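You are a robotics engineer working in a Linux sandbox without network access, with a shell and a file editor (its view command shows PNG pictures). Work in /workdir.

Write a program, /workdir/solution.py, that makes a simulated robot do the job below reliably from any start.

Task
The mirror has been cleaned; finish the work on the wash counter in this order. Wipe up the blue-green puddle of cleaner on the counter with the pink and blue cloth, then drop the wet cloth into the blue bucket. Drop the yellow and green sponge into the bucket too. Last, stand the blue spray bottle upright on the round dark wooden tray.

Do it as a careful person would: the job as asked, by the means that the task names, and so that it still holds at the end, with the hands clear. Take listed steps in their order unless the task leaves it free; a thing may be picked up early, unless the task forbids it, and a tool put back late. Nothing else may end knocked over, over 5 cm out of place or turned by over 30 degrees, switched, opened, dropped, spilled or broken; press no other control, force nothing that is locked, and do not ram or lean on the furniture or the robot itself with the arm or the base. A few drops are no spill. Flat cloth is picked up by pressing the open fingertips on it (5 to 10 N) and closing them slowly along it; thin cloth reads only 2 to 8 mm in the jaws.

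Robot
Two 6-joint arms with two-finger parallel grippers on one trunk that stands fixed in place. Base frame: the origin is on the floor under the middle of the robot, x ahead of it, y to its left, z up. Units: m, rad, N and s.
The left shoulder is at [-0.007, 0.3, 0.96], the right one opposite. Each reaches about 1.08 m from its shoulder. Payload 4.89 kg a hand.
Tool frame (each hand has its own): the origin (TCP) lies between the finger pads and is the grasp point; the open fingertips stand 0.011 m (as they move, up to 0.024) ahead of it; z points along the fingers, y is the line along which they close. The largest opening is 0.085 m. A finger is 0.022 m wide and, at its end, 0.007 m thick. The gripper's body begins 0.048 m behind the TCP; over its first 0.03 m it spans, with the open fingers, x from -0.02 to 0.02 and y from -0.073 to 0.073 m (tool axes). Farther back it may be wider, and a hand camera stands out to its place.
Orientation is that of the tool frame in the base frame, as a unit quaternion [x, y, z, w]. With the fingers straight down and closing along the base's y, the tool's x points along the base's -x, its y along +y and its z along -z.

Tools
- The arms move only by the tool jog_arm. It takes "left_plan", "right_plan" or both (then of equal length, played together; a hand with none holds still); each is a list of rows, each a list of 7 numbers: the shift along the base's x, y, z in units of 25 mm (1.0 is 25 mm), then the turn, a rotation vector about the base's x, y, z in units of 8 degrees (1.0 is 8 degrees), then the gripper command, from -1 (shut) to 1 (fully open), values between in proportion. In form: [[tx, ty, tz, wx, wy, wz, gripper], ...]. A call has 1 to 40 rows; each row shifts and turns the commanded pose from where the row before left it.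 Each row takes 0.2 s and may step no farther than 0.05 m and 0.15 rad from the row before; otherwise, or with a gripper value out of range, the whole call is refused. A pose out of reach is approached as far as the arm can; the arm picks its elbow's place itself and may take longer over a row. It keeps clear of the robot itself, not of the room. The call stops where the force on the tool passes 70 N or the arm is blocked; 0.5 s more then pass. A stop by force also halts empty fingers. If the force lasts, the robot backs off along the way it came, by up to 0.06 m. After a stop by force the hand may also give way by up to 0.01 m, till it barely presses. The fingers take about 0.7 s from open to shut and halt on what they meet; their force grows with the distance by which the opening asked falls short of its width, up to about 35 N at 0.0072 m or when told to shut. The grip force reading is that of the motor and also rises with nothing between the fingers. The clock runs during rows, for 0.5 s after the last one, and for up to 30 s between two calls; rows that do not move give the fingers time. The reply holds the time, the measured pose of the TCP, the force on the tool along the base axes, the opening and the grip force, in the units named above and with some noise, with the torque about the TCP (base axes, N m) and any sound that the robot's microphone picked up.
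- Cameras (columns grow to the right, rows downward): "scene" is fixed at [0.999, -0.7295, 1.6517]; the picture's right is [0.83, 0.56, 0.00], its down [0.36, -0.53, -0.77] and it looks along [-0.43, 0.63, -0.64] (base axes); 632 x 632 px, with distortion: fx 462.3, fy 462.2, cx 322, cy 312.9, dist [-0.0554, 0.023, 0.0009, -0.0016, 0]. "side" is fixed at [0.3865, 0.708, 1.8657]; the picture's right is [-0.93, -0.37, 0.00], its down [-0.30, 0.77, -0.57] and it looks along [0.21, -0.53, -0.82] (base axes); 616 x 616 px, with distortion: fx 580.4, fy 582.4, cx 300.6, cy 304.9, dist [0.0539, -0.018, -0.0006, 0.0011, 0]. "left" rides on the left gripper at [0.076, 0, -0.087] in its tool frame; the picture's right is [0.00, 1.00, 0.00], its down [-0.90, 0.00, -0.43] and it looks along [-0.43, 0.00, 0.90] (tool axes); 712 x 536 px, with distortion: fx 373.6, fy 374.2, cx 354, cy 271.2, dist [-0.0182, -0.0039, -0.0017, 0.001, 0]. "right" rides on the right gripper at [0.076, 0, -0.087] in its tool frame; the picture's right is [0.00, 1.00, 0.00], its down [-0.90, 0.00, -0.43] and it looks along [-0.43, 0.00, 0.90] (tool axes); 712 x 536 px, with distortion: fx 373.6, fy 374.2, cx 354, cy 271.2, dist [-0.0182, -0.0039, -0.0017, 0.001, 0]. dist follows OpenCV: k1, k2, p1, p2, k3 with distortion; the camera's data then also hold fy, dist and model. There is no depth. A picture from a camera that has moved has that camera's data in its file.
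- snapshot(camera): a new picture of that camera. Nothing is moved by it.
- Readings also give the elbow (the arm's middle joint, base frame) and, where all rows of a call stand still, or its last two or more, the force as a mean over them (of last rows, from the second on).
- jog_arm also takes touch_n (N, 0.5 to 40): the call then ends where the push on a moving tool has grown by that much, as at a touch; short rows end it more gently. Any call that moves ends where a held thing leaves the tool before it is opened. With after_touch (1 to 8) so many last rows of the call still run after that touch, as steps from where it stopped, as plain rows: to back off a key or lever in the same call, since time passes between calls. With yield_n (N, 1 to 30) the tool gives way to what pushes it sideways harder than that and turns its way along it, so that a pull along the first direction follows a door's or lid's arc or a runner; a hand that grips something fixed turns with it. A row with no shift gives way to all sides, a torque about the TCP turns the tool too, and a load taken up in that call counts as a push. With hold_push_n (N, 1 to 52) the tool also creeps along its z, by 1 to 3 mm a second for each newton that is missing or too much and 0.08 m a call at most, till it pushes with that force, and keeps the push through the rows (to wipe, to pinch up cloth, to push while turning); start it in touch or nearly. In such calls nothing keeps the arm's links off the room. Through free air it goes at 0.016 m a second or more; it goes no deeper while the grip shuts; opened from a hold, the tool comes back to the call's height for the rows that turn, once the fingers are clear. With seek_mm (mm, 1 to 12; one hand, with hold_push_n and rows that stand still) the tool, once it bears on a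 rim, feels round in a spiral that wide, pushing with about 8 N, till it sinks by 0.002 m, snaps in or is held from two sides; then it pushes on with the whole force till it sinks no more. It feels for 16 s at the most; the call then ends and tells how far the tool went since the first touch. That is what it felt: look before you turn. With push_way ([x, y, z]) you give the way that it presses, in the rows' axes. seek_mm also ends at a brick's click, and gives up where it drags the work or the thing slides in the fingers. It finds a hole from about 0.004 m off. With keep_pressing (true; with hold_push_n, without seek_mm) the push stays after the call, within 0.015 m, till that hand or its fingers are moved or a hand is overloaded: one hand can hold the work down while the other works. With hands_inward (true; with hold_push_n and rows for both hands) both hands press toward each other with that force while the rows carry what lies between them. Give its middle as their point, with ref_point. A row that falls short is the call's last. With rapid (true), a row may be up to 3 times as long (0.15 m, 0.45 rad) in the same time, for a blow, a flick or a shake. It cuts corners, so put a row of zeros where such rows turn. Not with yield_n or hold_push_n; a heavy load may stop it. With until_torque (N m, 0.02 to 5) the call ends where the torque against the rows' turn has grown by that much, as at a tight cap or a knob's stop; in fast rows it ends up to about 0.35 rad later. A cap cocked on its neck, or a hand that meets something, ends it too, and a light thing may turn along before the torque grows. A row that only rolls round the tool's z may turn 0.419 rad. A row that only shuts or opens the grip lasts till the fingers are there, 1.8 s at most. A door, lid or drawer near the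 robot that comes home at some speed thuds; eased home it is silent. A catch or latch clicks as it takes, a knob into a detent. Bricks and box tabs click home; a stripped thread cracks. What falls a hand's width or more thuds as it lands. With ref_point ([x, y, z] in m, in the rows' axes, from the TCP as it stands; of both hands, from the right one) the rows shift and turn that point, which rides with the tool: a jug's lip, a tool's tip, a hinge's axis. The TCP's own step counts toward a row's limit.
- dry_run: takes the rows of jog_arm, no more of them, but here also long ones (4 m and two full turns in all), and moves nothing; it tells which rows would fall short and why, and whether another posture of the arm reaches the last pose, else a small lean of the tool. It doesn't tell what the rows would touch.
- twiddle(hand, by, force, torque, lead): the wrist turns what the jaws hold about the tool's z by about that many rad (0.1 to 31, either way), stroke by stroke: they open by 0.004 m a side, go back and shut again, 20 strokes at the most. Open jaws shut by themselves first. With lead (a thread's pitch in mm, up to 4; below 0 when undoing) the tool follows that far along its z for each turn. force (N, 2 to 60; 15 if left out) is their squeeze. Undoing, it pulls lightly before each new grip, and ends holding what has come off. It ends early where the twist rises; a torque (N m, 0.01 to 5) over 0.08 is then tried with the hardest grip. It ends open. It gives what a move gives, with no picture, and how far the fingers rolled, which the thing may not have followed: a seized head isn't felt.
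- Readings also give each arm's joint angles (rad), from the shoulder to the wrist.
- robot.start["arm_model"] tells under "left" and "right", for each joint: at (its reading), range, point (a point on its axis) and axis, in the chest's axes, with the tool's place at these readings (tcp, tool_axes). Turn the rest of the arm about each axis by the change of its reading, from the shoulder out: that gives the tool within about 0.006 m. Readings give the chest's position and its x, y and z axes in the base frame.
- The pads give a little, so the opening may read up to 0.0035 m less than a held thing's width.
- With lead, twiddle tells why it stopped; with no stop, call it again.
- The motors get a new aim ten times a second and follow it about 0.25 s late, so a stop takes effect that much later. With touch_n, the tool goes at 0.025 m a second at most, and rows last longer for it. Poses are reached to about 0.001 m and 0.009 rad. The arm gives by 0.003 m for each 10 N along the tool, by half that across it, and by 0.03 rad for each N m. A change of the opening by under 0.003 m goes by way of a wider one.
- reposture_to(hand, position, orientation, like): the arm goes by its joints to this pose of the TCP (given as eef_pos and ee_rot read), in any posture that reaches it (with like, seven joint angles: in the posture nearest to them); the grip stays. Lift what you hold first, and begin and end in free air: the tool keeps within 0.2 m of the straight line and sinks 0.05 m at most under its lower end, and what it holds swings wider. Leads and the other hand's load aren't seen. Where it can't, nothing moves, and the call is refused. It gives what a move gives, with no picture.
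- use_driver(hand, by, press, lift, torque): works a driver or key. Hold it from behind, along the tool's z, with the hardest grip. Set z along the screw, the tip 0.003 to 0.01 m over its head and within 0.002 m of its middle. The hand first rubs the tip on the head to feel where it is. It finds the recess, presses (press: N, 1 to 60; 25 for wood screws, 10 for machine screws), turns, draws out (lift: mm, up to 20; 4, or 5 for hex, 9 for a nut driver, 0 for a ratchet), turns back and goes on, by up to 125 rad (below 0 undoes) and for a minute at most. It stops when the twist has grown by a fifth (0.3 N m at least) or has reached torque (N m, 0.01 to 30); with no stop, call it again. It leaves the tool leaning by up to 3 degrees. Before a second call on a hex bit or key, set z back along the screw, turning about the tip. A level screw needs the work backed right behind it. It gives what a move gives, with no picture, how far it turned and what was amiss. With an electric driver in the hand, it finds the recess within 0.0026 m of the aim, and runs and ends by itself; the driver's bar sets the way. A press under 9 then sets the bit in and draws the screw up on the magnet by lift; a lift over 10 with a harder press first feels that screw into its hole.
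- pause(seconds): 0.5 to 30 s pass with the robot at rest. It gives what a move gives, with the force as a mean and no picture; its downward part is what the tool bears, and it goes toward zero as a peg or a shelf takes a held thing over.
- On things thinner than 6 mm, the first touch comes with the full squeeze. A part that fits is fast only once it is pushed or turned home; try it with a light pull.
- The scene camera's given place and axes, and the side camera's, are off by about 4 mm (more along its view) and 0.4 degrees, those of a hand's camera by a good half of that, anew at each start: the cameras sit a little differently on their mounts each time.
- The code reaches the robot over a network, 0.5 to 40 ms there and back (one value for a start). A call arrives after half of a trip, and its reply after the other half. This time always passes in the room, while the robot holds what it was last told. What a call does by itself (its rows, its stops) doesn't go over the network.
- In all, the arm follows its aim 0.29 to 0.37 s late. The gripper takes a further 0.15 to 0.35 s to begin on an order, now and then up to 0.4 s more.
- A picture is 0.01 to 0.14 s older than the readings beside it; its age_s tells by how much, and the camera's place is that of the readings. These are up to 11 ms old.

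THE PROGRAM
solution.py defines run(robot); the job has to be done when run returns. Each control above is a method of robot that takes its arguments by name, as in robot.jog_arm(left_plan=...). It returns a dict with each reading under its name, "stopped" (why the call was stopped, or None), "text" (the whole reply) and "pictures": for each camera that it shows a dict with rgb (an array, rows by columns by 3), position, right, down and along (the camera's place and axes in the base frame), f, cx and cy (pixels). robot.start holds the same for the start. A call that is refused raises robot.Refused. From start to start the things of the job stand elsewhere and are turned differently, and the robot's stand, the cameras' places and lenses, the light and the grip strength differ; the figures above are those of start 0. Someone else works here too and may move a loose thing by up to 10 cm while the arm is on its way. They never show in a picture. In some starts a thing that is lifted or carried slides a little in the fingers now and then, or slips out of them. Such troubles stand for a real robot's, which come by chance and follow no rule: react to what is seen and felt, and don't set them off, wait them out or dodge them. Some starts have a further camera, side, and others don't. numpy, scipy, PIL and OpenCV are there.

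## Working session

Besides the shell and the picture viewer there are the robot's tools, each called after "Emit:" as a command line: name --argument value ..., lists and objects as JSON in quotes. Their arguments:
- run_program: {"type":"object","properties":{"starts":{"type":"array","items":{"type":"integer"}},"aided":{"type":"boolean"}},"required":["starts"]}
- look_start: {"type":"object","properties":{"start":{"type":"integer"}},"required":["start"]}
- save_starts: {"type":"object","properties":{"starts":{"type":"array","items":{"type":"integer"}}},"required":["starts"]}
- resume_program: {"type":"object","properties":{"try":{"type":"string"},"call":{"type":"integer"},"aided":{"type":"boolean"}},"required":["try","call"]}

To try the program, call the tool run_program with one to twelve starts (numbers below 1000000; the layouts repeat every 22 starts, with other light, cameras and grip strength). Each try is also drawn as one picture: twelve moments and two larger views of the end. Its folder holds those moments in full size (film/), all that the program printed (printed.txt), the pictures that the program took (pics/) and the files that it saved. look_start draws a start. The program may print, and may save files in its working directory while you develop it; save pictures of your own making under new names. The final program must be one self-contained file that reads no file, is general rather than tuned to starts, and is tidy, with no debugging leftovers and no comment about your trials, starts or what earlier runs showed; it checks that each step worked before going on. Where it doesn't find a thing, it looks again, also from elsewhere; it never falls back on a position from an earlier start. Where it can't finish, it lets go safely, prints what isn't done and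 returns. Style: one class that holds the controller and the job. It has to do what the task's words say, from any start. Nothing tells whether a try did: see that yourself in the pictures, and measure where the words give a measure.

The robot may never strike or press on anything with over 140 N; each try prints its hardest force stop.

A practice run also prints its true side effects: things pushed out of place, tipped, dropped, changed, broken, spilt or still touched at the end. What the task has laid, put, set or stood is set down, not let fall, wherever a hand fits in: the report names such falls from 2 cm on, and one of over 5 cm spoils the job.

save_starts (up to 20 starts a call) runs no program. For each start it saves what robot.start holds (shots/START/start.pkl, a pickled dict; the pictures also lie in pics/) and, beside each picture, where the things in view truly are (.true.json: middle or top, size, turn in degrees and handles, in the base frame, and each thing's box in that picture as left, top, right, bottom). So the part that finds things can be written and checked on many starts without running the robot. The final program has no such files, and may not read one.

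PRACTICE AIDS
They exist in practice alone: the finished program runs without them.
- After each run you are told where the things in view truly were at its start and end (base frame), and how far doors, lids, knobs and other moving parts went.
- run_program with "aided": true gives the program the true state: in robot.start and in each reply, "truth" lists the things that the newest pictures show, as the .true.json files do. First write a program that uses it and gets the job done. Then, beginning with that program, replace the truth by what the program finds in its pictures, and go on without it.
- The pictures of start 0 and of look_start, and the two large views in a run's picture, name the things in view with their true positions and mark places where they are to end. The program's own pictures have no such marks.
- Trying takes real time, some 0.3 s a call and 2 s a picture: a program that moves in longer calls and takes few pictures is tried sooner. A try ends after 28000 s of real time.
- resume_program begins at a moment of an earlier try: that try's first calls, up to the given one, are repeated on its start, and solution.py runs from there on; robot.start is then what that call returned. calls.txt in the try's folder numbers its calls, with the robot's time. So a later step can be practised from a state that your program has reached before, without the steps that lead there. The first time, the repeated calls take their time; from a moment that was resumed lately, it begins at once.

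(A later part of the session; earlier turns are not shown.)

```bash
cd /workdir; wc -l dev/*.py; cat dev/core.py
```

```text
    58 dev/base.py
    19 dev/cam.py
   516 dev/core.py
   474 dev/core_v1.py
     6 dev/data.py
    16 dev/dbg_fit.py
    17 dev/e1.py
    12 dev/e2.py
    16 dev/e3.py
     8 dev/e4.py
     4 dev/e5.py
     3 dev/e6.py
   438 dev/job.py
   256 dev/job_v1.py
    56 dev/kin.py
    43 dev/log.py
    40 dev/mock.py
    11 dev/mont.py
    92 dev/per.py
    16 dev/replay.py
    21 dev/sets.py
     6 dev/show.py
     9 dev/summ.py
    12 dev/t_bin.py
    25 dev/t_col.py
     9 dev/t_kin.py
    24 dev/t_mock.py
    17 dev/t_per.py
    24 dev/t_tight.py
    23 dev/t_tight2.py
    11 dev/t_track.py
    19 dev/t_wet.py
    20 dev/t_wet2.py
    21 dev/t_wet3.py
  2342 total
"""Wipe up the puddle, drop the cloth and the sponge into the bucket, stand the spray on the tray.

A hand pose is six numbers: the TCP, the turn about the vertical, and the lean of the fingers
about the hand's own two level axes. A thing's place on the counter is (x, y, turn).
"""
import cv2
import numpy as np
from scipy.spatial import cKDTree
from scipy.spatial.transform import Rotation

UP = np.array([0.0, 0.0, 1.0])
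FINGERS_DOWN = np.diag([-1.0, 1.0, -1.0])
COUNTER_Z = 0.8
SEARCH_X, SEARCH_Y, GRID = (0.36, 1.1), (-0.5, 0.62), 0.002
BUCKET_HEIGHT, BUCKET_FOOT_RADIUS, BUCKET_RIM_RADIUS = 0.265, 0.094, 0.135
TRAY_RADIUS, TRAY_RIM_HEIGHT, TRAY_FLOOR_HEIGHT = 0.151, 0.03, 0.005
SPONGE_SIZE = np.array([0.09, 0.06, 0.032])
BOTTLE_HEIGHT = 0.27
HEAD_CORNERS = np.array([[-0.044, -0.0125, 0.24], [0.032, 0.0125, BOTTLE_HEIGHT]])
LEAST_MATCH = {"bucket": 0.7, "tray": 0.55, "bottle": 0.55, "sponge": 0.6}
COLOURS = {"cloth": ["reddish"], "sponge": ["green", "yellow"]}
DROPLET_AREA = 7e-5

WIDEST, THINNEST_HOLD = 0.085, 0.001
CAMERA_PLACE, CAMERA_ALONG = np.array([0.076, 0.0, -0.087]), np.array([-0.43, 0.0, 0.9])
TURNS = (-3.1, 3.9)
CLOTH_BALLS = np.array([(x, 0, 0.03, 0.035) for x in (-0.055, 0, 0.055)])
SPONGE_BALLS = np.array([(x, 0, 0.008, 0.034) for x in (-0.022, 0.022)])
HEAD_GRASP_HEIGHT, CARRY_HEIGHT = 0.256, 0.047
ATTEMPTS, WIPING_ROUNDS = 7, 5

LEFT_ASIDE = np.array([0.34, 0.50, 1.42, -0.45, 0.17, 0.0])
LOOKOUTS = np.array([[[0.38, 0.14, 1.42, -0.17, 0.14, 0.0], [0.48, -0.20, 1.42, 0.0, 0.15, 0.0]],
                     [[0.52, 0.22, 1.33, -0.5, 0.15, 0.0], [0.52, -0.38, 1.33, 0.4, 0.1, 0.0]],
                     [[0.34, 0.50, 1.42, -0.45, 0.17, 0.0], [0.66, -0.12, 1.28, 0.0, -0.2, 0.0]]])
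LEFT_WATCH, RIGHT_WATCH = LOOKOUTS[0]


class WashCounterJob:
    def __init__(self, robot):
        self.robot = robot
        self.reading = robot.start
        self.fixed_cameras = [c for c in ("scene", "side") if c in robot.start["pictures"]]
        self.rng = np.random.default_rng(1)
        self.grip = {"left": 1.0, "right": 1.0}
        self.place = {}
        self.held = None
        self.load = np.zeros((0, 4))
        self.counter_colour = {}
        self.views = []
        self.cloth = None
        self.wet = self.near_puddle = self.puddle_size = None
        self.binned = set()
        self.grid = np.stack(np.meshgrid(np.arange(*SEARCH_X, GRID), np.arange(*SEARCH_Y, GRID), COUNTER_Z), -1)[:, :, 0]
        self.shoulder = {hand: np.add(robot.start["chest position"], model["point"][0])
                         for hand, model in robot.start["arm_model"].items()}

    # ------------------------------------------------------------------ geometry

    @staticmethod
    def unit(v):
        return v / np.linalg.norm(v, axis=-1, keepdims=True)

    @staticmethod
    def tool_axes(poses):
        """Rotation matrices of the tool for an array of hand poses."""
        zero = np.zeros(len(poses))
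        turn = Rotation.from_rotvec(np.c_[zero, zero, poses[:, 3]])
        lean = Rotation.from_rotvec(np.c_[poses[:, 5], -poses[:, 4], zero])
        return (turn * lean).as_matrix() @ FINGERS_DOWN

    @staticmethod
    def circle(radius, z, count=36):
        t = np.linspace(0, 2 * np.pi, count, endpoint=False)
        return np.c_[radius * np.cos(t), radius * np.sin(t), np.full(count, z)]

    @staticmethod
    def placed(points, places):
        """Points of a thing in the base frame, for each of its possible places."""
        c, s = np.cos(places[:, 2:3]), np.sin(places[:, 2:3])
        x, y, z = points.T
        return np.stack([places[:, :1] + c * x - s * y, places[:, 1:2] + s * x + c * y,
                         COUNTER_Z + z + 0 * c], -1)

    @staticmethod
    def box_distance(points, place, middle_z, half, rounding):
        x, y = points[..., 0] - place[0], points[..., 1] - place[1]
        c, s = np.cos(place[2]), np.sin(place[2])
        local = (c * x + s * y, c * y - s * x, points[..., 2] - COUNTER_Z - middle_z)
        outside = [np.maximum(np.abs(q) - h + rounding, 0) for q, h in zip(local, half)]
        return np.sqrt(sum(q * q for q in outside)) - rounding

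    def pose(self, hand="right"):
        """The measured hand pose, its turn taken within half a turn of the arm's direction."""
        position = np.array(self.reading[hand + "_eef_pos"])
        frame = Rotation.from_quat(self.reading[hand + "_ee_rot"]).as_matrix() @ FINGERS_DOWN
        axis = np.cross(frame[2], UP)
        size = np.linalg.norm(axis)
        lean = axis / max(size, 1e-9) * np.arctan2(size, frame[2, 2])
        level = frame @ Rotation.from_rotvec(lean).as_matrix().T
        base, *_, roll = self.reading[hand + "_joint angles"]
        near = (base - roll) * (1 if hand == "right" else -1)
        turn = near + (np.arctan2(level[1, 0], level[0, 0]) - near + np.pi) % (2 * np.pi) - np.pi
        return np.r_[position, turn, -lean[1], lean[0]]

    # ------------------------------------------------------------------ model of the arm

    def body(self, hand, poses):
        """Balls that enclose the arm, its hand and its load: centres, radii, which of them are
        fingers or load, and how far each pose is within the joints' ranges, scaled like a gap."""
        shoulder, side = self.shoulder[hand], 1 if hand == "right" else -1
        axes = self.tool_axes(poses)
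        wrist3 = poses[:, :3] - 0.242 * axes[:, :, 2]
        out = wrist3 - shoulder
        heading = np.arctan2(out[:, 1], out[:, 0]) - side * np.arcsin(
            np.minimum(0.134 / np.hypot(out[:, 0], out[:, 1]), 1))
        ahead = np.c_[np.cos(heading), np.sin(heading), 0 * heading]
        inward = side * np.cross(UP, ahead)
        link = side * np.cross(axes[:, :, 2], inward)
        bend = np.linalg.norm(link, axis=1)
        link /= bend[:, None]
        wrist2 = wrist3 - 0.1 * link
        wrist1 = wrist2 - 0.127 * inward
        forward, rise = ((wrist1 - shoulder) * ahead).sum(1), wrist1[:, 2] - shoulder[2]
        span = np.hypot(forward, rise)
        lift = np.arctan2(rise, forward) + np.arccos(
            np.clip((0.425 ** 2 + span ** 2 - 0.392 ** 2) / (0.85 * span), -1, 1))
        elbow = shoulder + 0.425 * (np.cos(lift)[:, None] * ahead + np.sin(lift)[:, None] * UP)
        roll = np.arctan2((axes[:, :, 1] * link).sum(1), -(axes[:, :, 0] * link).sum(1))
        roll += 2 * np.pi * np.round((side * (heading - poses[:, 3]) - roll) / (2 * np.pi))
        in_range = np.minimum.reduce([3 * (0.81 - span), span - 0.22, forward - 0.07,
                                      0.2 * (bend - 0.3), 0.2 * (3.0 - abs(roll))])

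        limbs = [((shoulder + elbow) / 2 + 0.138 * inward, elbow + 0.138 * inward, 4, 0.062),
                 (elbow + 0.16 * inward, elbow + 0.02 * inward, 3, 0.065),
                 (elbow + 0.007 * inward, wrist1, 12, 0.057),
                 (wrist1 - 0.01 * inward, wrist2, 5, 0.052),
                 (wrist2 - 0.01 * link, wrist3, 4, 0.05)]
        arm = np.stack([a + t * (b - a) for a, b, n, _ in limbs for t in np.linspace(0, 1, n)], 1)
        half = self.reading[hand + "_gripper_width"] / 2
        palm = [(0, 0, -0.255, 0.05), (0, 0, -0.215, 0.05), (0, 0, -0.18, 0.043), (0, 0, -0.14, 0.043),
                (0, 0, -0.105, 0.043), (-0.045, 0, -0.11, 0.025), (0.055, 0, -0.12, 0.015),
                (0.082, 0, -0.1, 0.026)]
        palm += [ball for s in (-1, 1) for ball in ((0, s * 0.047, -0.085, 0.024),
                                                    (0, s * (0.025 + 0.7 * half), -0.055, 0.021))]
        tips = [ball for s in (-1, 1) for ball in ((0, s * (half + 0.012), -0.028, 0.016),
                                                   (0, s * (half + 0.003), 0.005, 0.013))]
        tool = np.vstack([palm, tips] + ([self.load] if hand == "right" else []))
        centres = np.concatenate([arm, poses[:, None, :3] + tool[:, :3] @ axes.transpose(0, 2, 1)], 1)
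        radii = np.r_[[r for *_, n, r in limbs for _ in range(n)], tool[:, 3]]
        return centres, radii, np.arange(len(radii)) >= arm.shape[1] + len(palm), in_range

    def distances(self, points):
        """The distance of points from each thing that the arm could meet."""
        height = points[..., 2] - COUNTER_Z
        found = {"counter": height + 0.008,
                 "toiletries": np.hypot(np.maximum(1.06 - points[..., 0], 0), np.maximum(height - 0.07, 0))}
        for name, place in self.place.items():
            off = np.hypot(points[..., 0] - place[0], points[..., 1] - place[1])
            if name == "bottle":
                found[name] = np.minimum(
                    self.box_distance(points, place, 0.07, (0.053, 0.029, 0.1), 0.02),
                    self.box_distance(points, place, 0.22, (0.057, 0.017, 0.05), 0.005))
            elif name == "bucket":
                level = np.clip(height, 0, BUCKET_HEIGHT)
                wall = np.interp(level, [0, 0.2, BUCKET_HEIGHT], [0.09, 0.122, 0.136])
                found[name] = np.hypot(off - wall, height - level) - 0.012
            elif name == "tray":
                found[name] = np.hypot(off - TRAY_RADIUS + 0.01, height - TRAY_RIM_HEIGHT + 0.015) - 0.012
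            elif name == "sponge":
                found[name] = self.box_distance(points, place, SPONGE_SIZE[2] / 2, SPONGE_SIZE / 2, 0.003)
        return found

    def clearance(self, poses, touching=(), hand="right"):
        """The smallest gap to the room, the other arm and the joints' limits at each pose.
        The fingers and their load may come up to the things named in touching."""
        shape = np.shape(poses)[:-1]
        centres, radii, tips, in_range = self.body(hand, np.reshape(poses, (-1, 6)))
        gap = np.minimum(in_range, 0.15)
        for name, distance in self.distances(centres).items():
            counted = ~tips if name in touching else slice(None)
            gap = np.minimum(gap, (distance - radii)[:, counted].min(1))
        other = "left" if hand == "right" else "right"
        others, other_radii, *_ = self.body(other, self.pose(other)[None])
        near, far = centres[:, ::2], others[0, 1::2]
        squares = (near ** 2).sum(-1)[..., None] + (far ** 2).sum(-1) - 2 * near @ far.T
        between = np.sqrt(np.abs(squares)) - radii[::2, None] - other_radii[1::2]
        return np.minimum(gap, between.min((1, 2)) - 0.03).reshape(shape)

    # ------------------------------------------------------------------ moving

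    @staticmethod
    def length(steps):
        """How far the hand's parts go, at most, in these steps of pose."""
        return np.linalg.norm(steps[..., :3], axis=-1) + 0.25 * np.linalg.norm(steps[..., 3:], axis=-1)

    def route(self, goal, touching=(), hand="right"):
        """Way points to goal that keep the whole arm clear. A load is kept over the stretch of
        counter between the two ends as far as can be."""
        start = self.pose(hand)
        ends = np.maximum(self.clearance(np.array([start, goal]), touching, hand), -0.03)
        shares = np.linspace(0, 1, 16)[:, None]
        loaded = hand == "right" and self.held is not None

        def rate(vias):
            corners = np.concatenate([np.tile(start, (len(vias), 1, 1)), vias,
                                      np.tile(goal, (len(vias), 1, 1))], 1)
            legs = np.diff(corners, axis=1)
            poses = (corners[:, :-1, None] + shares * legs[:, :, None]).reshape(len(vias), -1, 6)
            wanted = np.minimum(ends[0] + 0.2 * self.length(poses - start),
                                ends[1] + 0.2 * self.length(poses - goal))
            gap = self.clearance(poses, touching, hand)
            lack = np.maximum(np.minimum(wanted, 0.05) - gap, 0)
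            safe = (gap >= np.minimum(wanted - 0.008, 0.015)).all(1)
            astray = abs(vias - np.clip(vias, np.minimum(start, goal), np.maximum(start, goal)))[..., :2].sum((1, 2))
            return self.length(legs).sum(1) + 20 * (lack.max(1) + lack.mean(1)) + 5 * ~safe + 2 * loaded * astray, safe

        best = np.array([start + t * (goal - start) for t in (1 / 3, 2 / 3)])
        cost, safe = rate(best[None])
        if safe[0] and cost[0] < self.length(goal - start) + 0.05:
            return [goal]
        spread = np.array([0.09, 0.09, 0.09, 0.3, 0.25, 0.25])
        for round_ in range(24):
            vias = best + self.rng.normal(size=(70, 2, 6)) * spread * 0.7 ** (round_ % 8 / (1 if safe[0] else 2))
            if round_ % 8 == 0:
                progress = self.rng.uniform([[0], [0.6]], [[0.4], [1]], (70, 2, 6))
                vias = start + progress * (goal - start) + 0.4 * (vias - best)
                vias[..., 2] = np.maximum(vias[..., 2], self.rng.uniform(0.95, 1.35, (70, 1)))
            vias[0] = best
            cost, safe = rate(vias)
            best, safe = vias[cost.argmin()], safe[[cost.argmin()]]
            if safe[0] and round_ >= 6:
                return [*best, goal]
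        raise RuntimeError("there is no clear way for the arm")

    def rows(self, corners, hand="right", step=0.04, touching=None):
        """Rows through the corners, at most step long. With touching they are eased at both
        ends and shortened where the arm passes close to something."""
        corners = np.array([self.pose(hand), *corners])
        marks = np.r_[0, np.cumsum(self.length(np.diff(corners, axis=0)) + 1e-9)]

        def along(where):
            return np.stack([np.interp(where, marks, c) for c in corners.T], -1)

        fine = np.linspace(0, marks[-1], int(marks[-1] / 0.005) + 2)
        stride = np.full(len(fine), step)
        if touching is not None:
            from_corner = np.abs(fine[:, None] - marks).min(1)
            gap = self.clearance(along(fine), touching, hand)
            from_end = np.minimum(fine, marks[-1] - fine)
            stride = np.minimum.reduce([stride, np.maximum(0.5 * gap + 0.3 * from_corner, 0.01),
                                        0.008 + 0.6 * from_end])
        turning = np.linalg.norm(np.gradient(along(fine)[:, 3:], fine, axis=0), axis=1)
        count = np.r_[0, np.cumsum(np.diff(fine) * np.maximum(1 / stride, turning / 0.125)[1:])]
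        poses = along(np.interp(np.linspace(0, count[-1], int(count[-1]) + 2), count, fine))
        frames = Rotation.from_matrix(self.tool_axes(poses))
        turns = (frames[1:] * frames[:-1].inv()).as_rotvec()
< truncated lines 294-306 >
...               if "touch_n" in options and "as much as was asked" in self.reading["stopped"]:
                    return True
                raise RuntimeError(self.reading["stopped"])
        return False

    def travel(self, goal, touching=(), hand="right"):
        if self.length(goal - self.pose(hand)) > 0.006:
            self.jog(self.rows(self.route(goal, touching, hand), hand, touching=touching), hand)

    def feel_towards(self, *corners, force=3):
        """Go slowly through the corners; returns whether a touch ended it."""
        return self.jog(self.rows(corners, step=0.005), touch_n=force)

    def set_opening(self, width, steps=1, **options):
        value = 2 * width / WIDEST - 1
        values = np.r_[np.linspace(self.grip["right"], value, steps + 1)[1:], value, value]
        self.grip["right"] = value
        self.jog(np.c_[np.zeros((len(values), 6)), values], **options)

    def release(self, steps=1):
        self.held, self.load = None, self.load[:0]
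        self.set_opening(WIDEST, steps)

    # ------------------------------------------------------------------ pictures

    @staticmethod
    def rays(view, pixels):
        lens = np.array([[view["f"], 0, view["cx"]], [0, view["fy"], view["cy"]], [0, 0, 1]])
        flat = cv2.undistortPoints(pixels.reshape(-1, 1, 2).astype(float), lens, view["dist"])
        flat = flat.reshape(pixels.shape)
        return flat[..., :1] * view["right"] + flat[..., 1:] * view["down"] + view["along"]

    @staticmethod
    def project(view, points):
        """The columns and rows at which points appear."""
        q = (points - view["position"]) @ np.array([view["right"], view["down"], view["along"]]).T
        depth = np.maximum(q[..., 2], 1e-3)
        x, y = np.clip(q[..., 0] / depth, -1.3, 1.3), np.clip(q[..., 1] / depth, -1.3, 1.3)
        k1, k2, p1, p2, k3 = view["dist"]
        r2 = x * x + y * y
        gain = 1 + r2 * (k1 + r2 * (k2 + r2 * k3))
        u = view["f"] * (x * gain + 2 * p1 * x * y + p2 * (r2 + 2 * x * x)) + view["cx"]
        v = view["fy"] * (y * gain + 2 * p2 * x * y + p1 * (r2 + 2 * y * y)) + view["cy"]
        return u.astype(np.float32), v.astype(np.float32)

    def sample(self, view, image, points):
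        """The image's values where an array (rows, columns, 3) of points appears; 0 outside it."""
        return cv2.remap(image, *self.project(view, points), cv2.INTER_LINEAR)

    def outline(self, view, points):
        """The part of a picture that the hull of these points covers."""
        mask = np.zeros(view["hidden"].shape, np.uint8)
        cv2.fillConvexPoly(mask, cv2.convexHull(np.stack(self.project(view, points), -1).astype(np.int32)), 1)
        return mask > 0

    def describe(self, camera, picture):
        """Sort a picture's pixels by colour, taken against the counter's own colour in it,
        and mark those that the robot itself covers."""
        view = {"fy": picture["f"], "dist": np.zeros(5), **picture, "camera": camera}
        for key in ("position", "right", "down", "along", "dist"):
            view[key] = np.asarray(view[key], float)
        light = np.log(cv2.GaussianBlur(view["rgb"].astype(np.float32), (0, 0), 0.8) + 4)
        colour = np.dstack([light[..., 0] - light[..., 1], light[..., 2] - light[..., 1], light[..., 1]])
        height, width = colour.shape[:2]
        row, column = np.mgrid[2:height:4, 2:width:4]
        rays = self.unit(self.rays(view, np.dstack([column, row])))
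        hidden = np.zeros(row.shape, bool)
        for hand in ("left", "right"):
            centres, radii, *_ = self.body(hand, self.pose(hand)[None])
            to_ball = centres[0] - view["position"]
            squares, depth = (to_ball ** 2).sum(1), rays @ to_ball.T
            hidden |= ((depth > 0) & (squares - depth ** 2 < radii ** 2) & (squares > (radii + 0.005) ** 2)).any(-1)
        spot = view["position"] + rays * (COUNTER_Z - view["position"][2]) / np.minimum(rays[..., 2:], -1e-6)
        coarse = colour[row, column]
        counter = ~hidden & (abs(spot[..., 0] - 0.75) < 0.33) & (abs(spot[..., 1] - 0.15) < 0.5) & (coarse[..., 2] > 3.3)
        if camera not in self.counter_colour:
            beige = counter & (coarse[..., 1] < -0.2) & (coarse[..., 0] > -0.1)
            self.counter_colour[camera] = np.median(coarse[beige if beige.any() else ~hidden], 0)
        counter &= (abs(coarse - self.counter_colour[camera])[..., :2] < 0.1).all(-1)
        if counter.sum() > 400:
            self.counter_colour[camera][2] = np.median(coarse[counter, 2])
        red, blue, bright = np.moveaxis(colour - self.counter_colour[camera], -1, 0)
        view["hidden"] = cv2.resize(hidden.astype(np.uint8), (width, height), interpolation=cv2.INTER_NEAREST) > 0
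        colours = view["is"] = {
            "counter": (abs(red) < 0.12) & (abs(blue) < 0.17) & (bright > -0.9),
            "blue": (blue > 0.6) & (red < -0.2),
            "bluish": (blue > 0.4) & (red < -0.08),
            "teal": (red < -0.55) & (blue > 0.12) & (blue < 0.6),
            "green": (red < -0.35) & (blue < 0.12),
            "yellow": (abs(red) < 0.15) & (blue < -0.22),
            "white": (abs(red + 0.085) < 0.07) & (abs(blue - 0.29) < 0.1) & (bright > -0.4),
            "reddish": (red > 0.03) & (blue > 0.08) & (red + blue > 0.24),
            "dark": (bright < -0.9) & (red > -0.15),
            "puddle": (red < -0.15) & (red > -0.38) & (blue > 0.02) & (blue < 0.3) & (bright > -1.0)}
        colours["pink"] = colours["reddish"] & (bright > -0.95)
        tint = np.clip((blue / 2 - red) * 200 + 128, 0, 255).astype(np.uint8)
        drops = tint > cv2.medianBlur(tint, 25) + 20.0
        solid = np.any([colours[c] for c in ("bluish", "green", "pink", "dark")], 0)
        colours["wet"] = (colours["puddle"] | drops) & ~self.grown(solid, 4)
        colours["dry"] = colours["counter"] & ~self.grown(colours["puddle"] | drops, 2)
        return view

    @staticmethod
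    def grown(mask, by):
        return cv2.dilate(mask.astype(np.uint8), cv2.getStructuringElement(cv2.MORPH_ELLIPSE, (2 * by + 1,) * 2)) > 0

    def look(self, *cameras):
        self.views = [self.describe(c, self.robot.snapshot(camera=c)["pictures"][c]) for c in cameras]

    @staticmethod
    def colour_mask(view, colours):
        mask = np.zeros_like(view["hidden"])
        for colour in colours:
            mask |= view["is"][colour]
        return mask & ~view["hidden"]

    # ------------------------------------------------------------------ finding things

    def shape(self, name):
        """A thing's parts, the telling ones first: points on each, their colours, and colours
        that may stand before them. A halo of points just outside it marks its edge."""
        if name == "bucket":
            def wall(offset):
                return np.vstack([self.circle(np.interp(t, [0, 1], [BUCKET_FOOT_RADIUS, BUCKET_RIM_RADIUS]) + offset,
                                              t * BUCKET_HEIGHT, 37) for t in (0.02, 0.25, 0.5, 0.75, 0.99)])
            return [(wall(-0.002), ["blue", "bluish"], ["dark", "white"])], wall(0.014)
        if name == "tray":
            rings = [self.circle(TRAY_RADIUS - 0.005, TRAY_RIM_HEIGHT - 0.002, 49), self.circle(0.12, 0.015, 25)]
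            return ([(np.vstack(rings), ["dark"], ["pink", "blue", "teal"])],
                    self.circle(TRAY_RADIUS + 0.008, TRAY_RIM_HEIGHT, 49))
        if name == "sponge":
            block = [(x, y, z) for x in np.linspace(-0.47, 0.47, 9) for y in np.linspace(-0.46, 0.46, 5)
                     for z in (0.06, 0.5, 0.97) if z > 0.9 or max(abs(x), abs(y)) > 0.45]
            edge = [(x, y, z) for x in np.linspace(-0.55, 0.55, 9) for y in np.linspace(-0.57, 0.57, 5)
                    for z in (0, 0.5, 1) if max(abs(x), abs(y)) > 0.5]
            return [(block * SPONGE_SIZE, ["green", "yellow"], ["blue", "teal", "pink"])], edge * SPONGE_SIZE
        body = np.vstack([self.circle(1, z, 13) * [np.interp(z, [0.1, 0.115, 0.14, 0.185], [0.052, 0.049, 0.036, 0.013]),
                                                   np.interp(z, [0.1, 0.14, 0.185], [0.028, 0.023, 0.013]), 1]
                          for z in np.arange(0.008, 0.205, 0.016)])
        collar = np.vstack([self.circle(0.015, z, 13) for z in (0.212, 0.224)])
        nozzle = [(x, y, z) for x in (-0.056, -0.052, -0.048) for y in (-0.005, 0, 0.005) for z in (0.256, 0.266)]
        trigger = [(x, y, z) for x, z in ((-0.037, 0.236), (-0.041, 0.222), (-0.042, 0.208)) for y in (-0.004, 0, 0.004)]
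        head = [(x, y, z) for x in np.linspace(-0.042, 0.026, 9) for y in (-0.011, 0.011) for z in (0.247, 0.258, 0.268)]
        return ([(body[body[:, 2] > 0.1], ["blue", "bluish"], ["teal"]),
                 (np.array(head), ["white"], ["teal"]),
                 (np.array(nozzle), ["teal"], []),
                 (np.vstack([collar, trigger]), ["teal"], []),
                 (body[body[:, 2] < 0.1], ["blue", "bluish", "teal"], ["white"])],
                body[body[:, 2] > 0.05] * [1.2, 1.35, 1])

    @staticmethod
    def behind_head(view, points, places):
        """Which of the bottle's points its own head hides from the camera, at each place."""
        x, y, z = (view["position"] - np.c_[places[:, :2], np.full(len(places), COUNTER_Z)]).T
        c, s = np.cos(places[:, 2]), np.sin(places[:, 2])
        sight = np.c_[c * x + s * y, c * y - s * x, z][:, None] - points + 1e-9
        low, high = (HEAD_CORNERS[0] - points) / sight, (HEAD_CORNERS[1] - points) / sight
        return np.maximum(np.minimum(low, high).max(-1), 0) < np.maximum(low, high).min(-1)

    @staticmethod
    def apart(name, places, other):
        """How far places of a thing are from another place, a turn counted by how far its ends go."""
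        period = np.pi if name == "sponge" else 2 * np.pi
        turned = (places[..., 2] - other[2] + period / 2) % period - period / 2
        return np.hypot(np.linalg.norm(places[..., :2] - other[:2], axis=-1), 0.05 * turned)

    def fit(self, name, before=None):
        """The place at which a thing's shape best matches the newest views, and the share of its
        visible points that match there (0 if too little of it shows). If its place before is
        given, it is sought near there, and another place must match clearly better."""
        parts, halo = self.shape(name)
        terms = []
        for view in self.views:
            weight = 1.0 if view["camera"] in self.grip else 0.3
            for index, (points, colours, covers) in enumerate(parts):
                hit = self.colour_mask(view, colours)
                miss = ~(hit | self.colour_mask(view, covers) | view["hidden"])
                terms.append((view, np.dstack([hit, miss]) * weight, points, index))
            clear = ~(self.colour_mask(view, parts[0][1]) | view["hidden"])
            terms.append((view, np.dstack([clear, 0 * clear]) * weight, halo, len(parts)))
        terms = [(view, cv2.GaussianBlur(image.astype(np.float32), (0, 0), 1.0), *rest) for view, image, *rest in terms]

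        def tally(places, thin=1, first=len(parts) + 1):
            counts = np.zeros((first, len(places), 2))
            for view, image, points, index in terms:
                if index < first:
                    found = self.sample(view, image, self.placed(points[::thin], places))
                    if name == "bottle" and index != 1 and first > 2:
                        found[self.behind_head(view, points[::thin], places)] = 0
                    counts[index] += found.mean(1)
            return counts

        def score(places, thin):
            counts = tally(places, thin)
            hits, misses = np.moveaxis(counts[:-1], -1, 0)
            doubt = 0 if before is None else 1 - np.exp(-(self.apart(name, places, before) / 0.018) ** 2)
            return ((np.sqrt(hits) - 0.7 * misses).mean(0) - 0.3 * misses[0]
                    + 0.3 * counts[-1, :, 0] * np.minimum(hits[0], 1) - 0.15 * doubt)

        turns = {"bottle": np.arange(24), "sponge": np.arange(12)}.get(name, np.zeros(1)) * np.pi / 12
        step = 0.02 if len(turns) == 1 else 0.01

        def climb(places, rounds, thin):
            for round_ in rounds:
                best = places[score(places, thin).argmax()]
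                spread = np.array([0.8 * step, 0.8 * step, 0.25 * (len(turns) > 1)]) * 0.7 ** round_
                places = np.vstack([best, best + self.rng.normal(size=(60, 3)) * spread])
            return places[score(places, thin).argmax()]

        ranges = (SEARCH_X, SEARCH_Y) if before is None else [(c - 0.14, c + 0.14) for c in before[:2]]
        grid = np.stack(np.meshgrid(*[np.arange(*r, step) for r in ranges], 0.0), -1).reshape(-1, 3)
        likely = (tally(grid, 4, min(len(parts), 2)) @ [1.0, -0.1]).min(0)
        peaks = [] if before is None else [climb(before[None], range(1, 5), 1)]
        for _ in range(4 if before is None else 2):
            off = np.linalg.norm(grid - grid[likely.argmax()], axis=1)
            seeds = np.array([(x, y, turn) for x, y, _ in grid[off < 2.1 * step] for turn in turns])
            peaks += [climb(half, range(4), 2) for half in (seeds[seeds[:, 2] < 3], seeds[seeds[:, 2] >= 3]) if len(half)]
            likely[off < 5 * step] = -np.inf
        best = climb(np.array(peaks), range(2, 10), 1)
        hits, misses = tally(best[None])[:-1, 0].T
        shown = hits.mean() > 0.15 and (name != "bottle" or before is not None or hits[2] + hits[3] > 0.15)
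        return best, shown * hits.sum() / (hits.sum() + misses.sum() + 1e-9)

    def hull(self, name):
        """Points that enclose a standing thing at its place."""
        parts, halo = self.shape(name)
        return self.placed(np.vstack([halo] + [points for points, *_ in parts]), self.place[name][None])[0]

    def level_map(self, colours, against, height):
        """The views' votes for these colours and against them, on the grid raised to this height.
        What the bottle, the bucket or the sponge cover has no vote."""
        votes = 0
        for view in self.views:
            image = np.dstack([self.colour_mask(view, colours), self.colour_mask(view, against)]).astype(np.float32)
            for name in self.place.keys() - {"tray"}:
                image[self.outline(view, self.hull(name))] = 0
            weight = 1.0 if view["camera"] in self.grip else 0.6
            votes = votes + weight * self.sample(view, image, self.grid + height * UP)
        return votes[..., 0], votes[..., 1]

    @staticmethod
    def patches(mask, thinnest):
        """The connected parts of a map, the largest first, with gaps closed and specks left out."""
        brush = np.ones((round(thinnest / GRID) | 1,) * 2, np.uint8)
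        mask = cv2.morphologyEx(cv2.morphologyEx(mask.astype(np.uint8), cv2.MORPH_OPEN, brush), cv2.MORPH_CLOSE, brush)
        count, labels = cv2.connectedComponents(mask)
        return sorted((labels == k for k in range(1, count)), key=np.sum, reverse=True)
```

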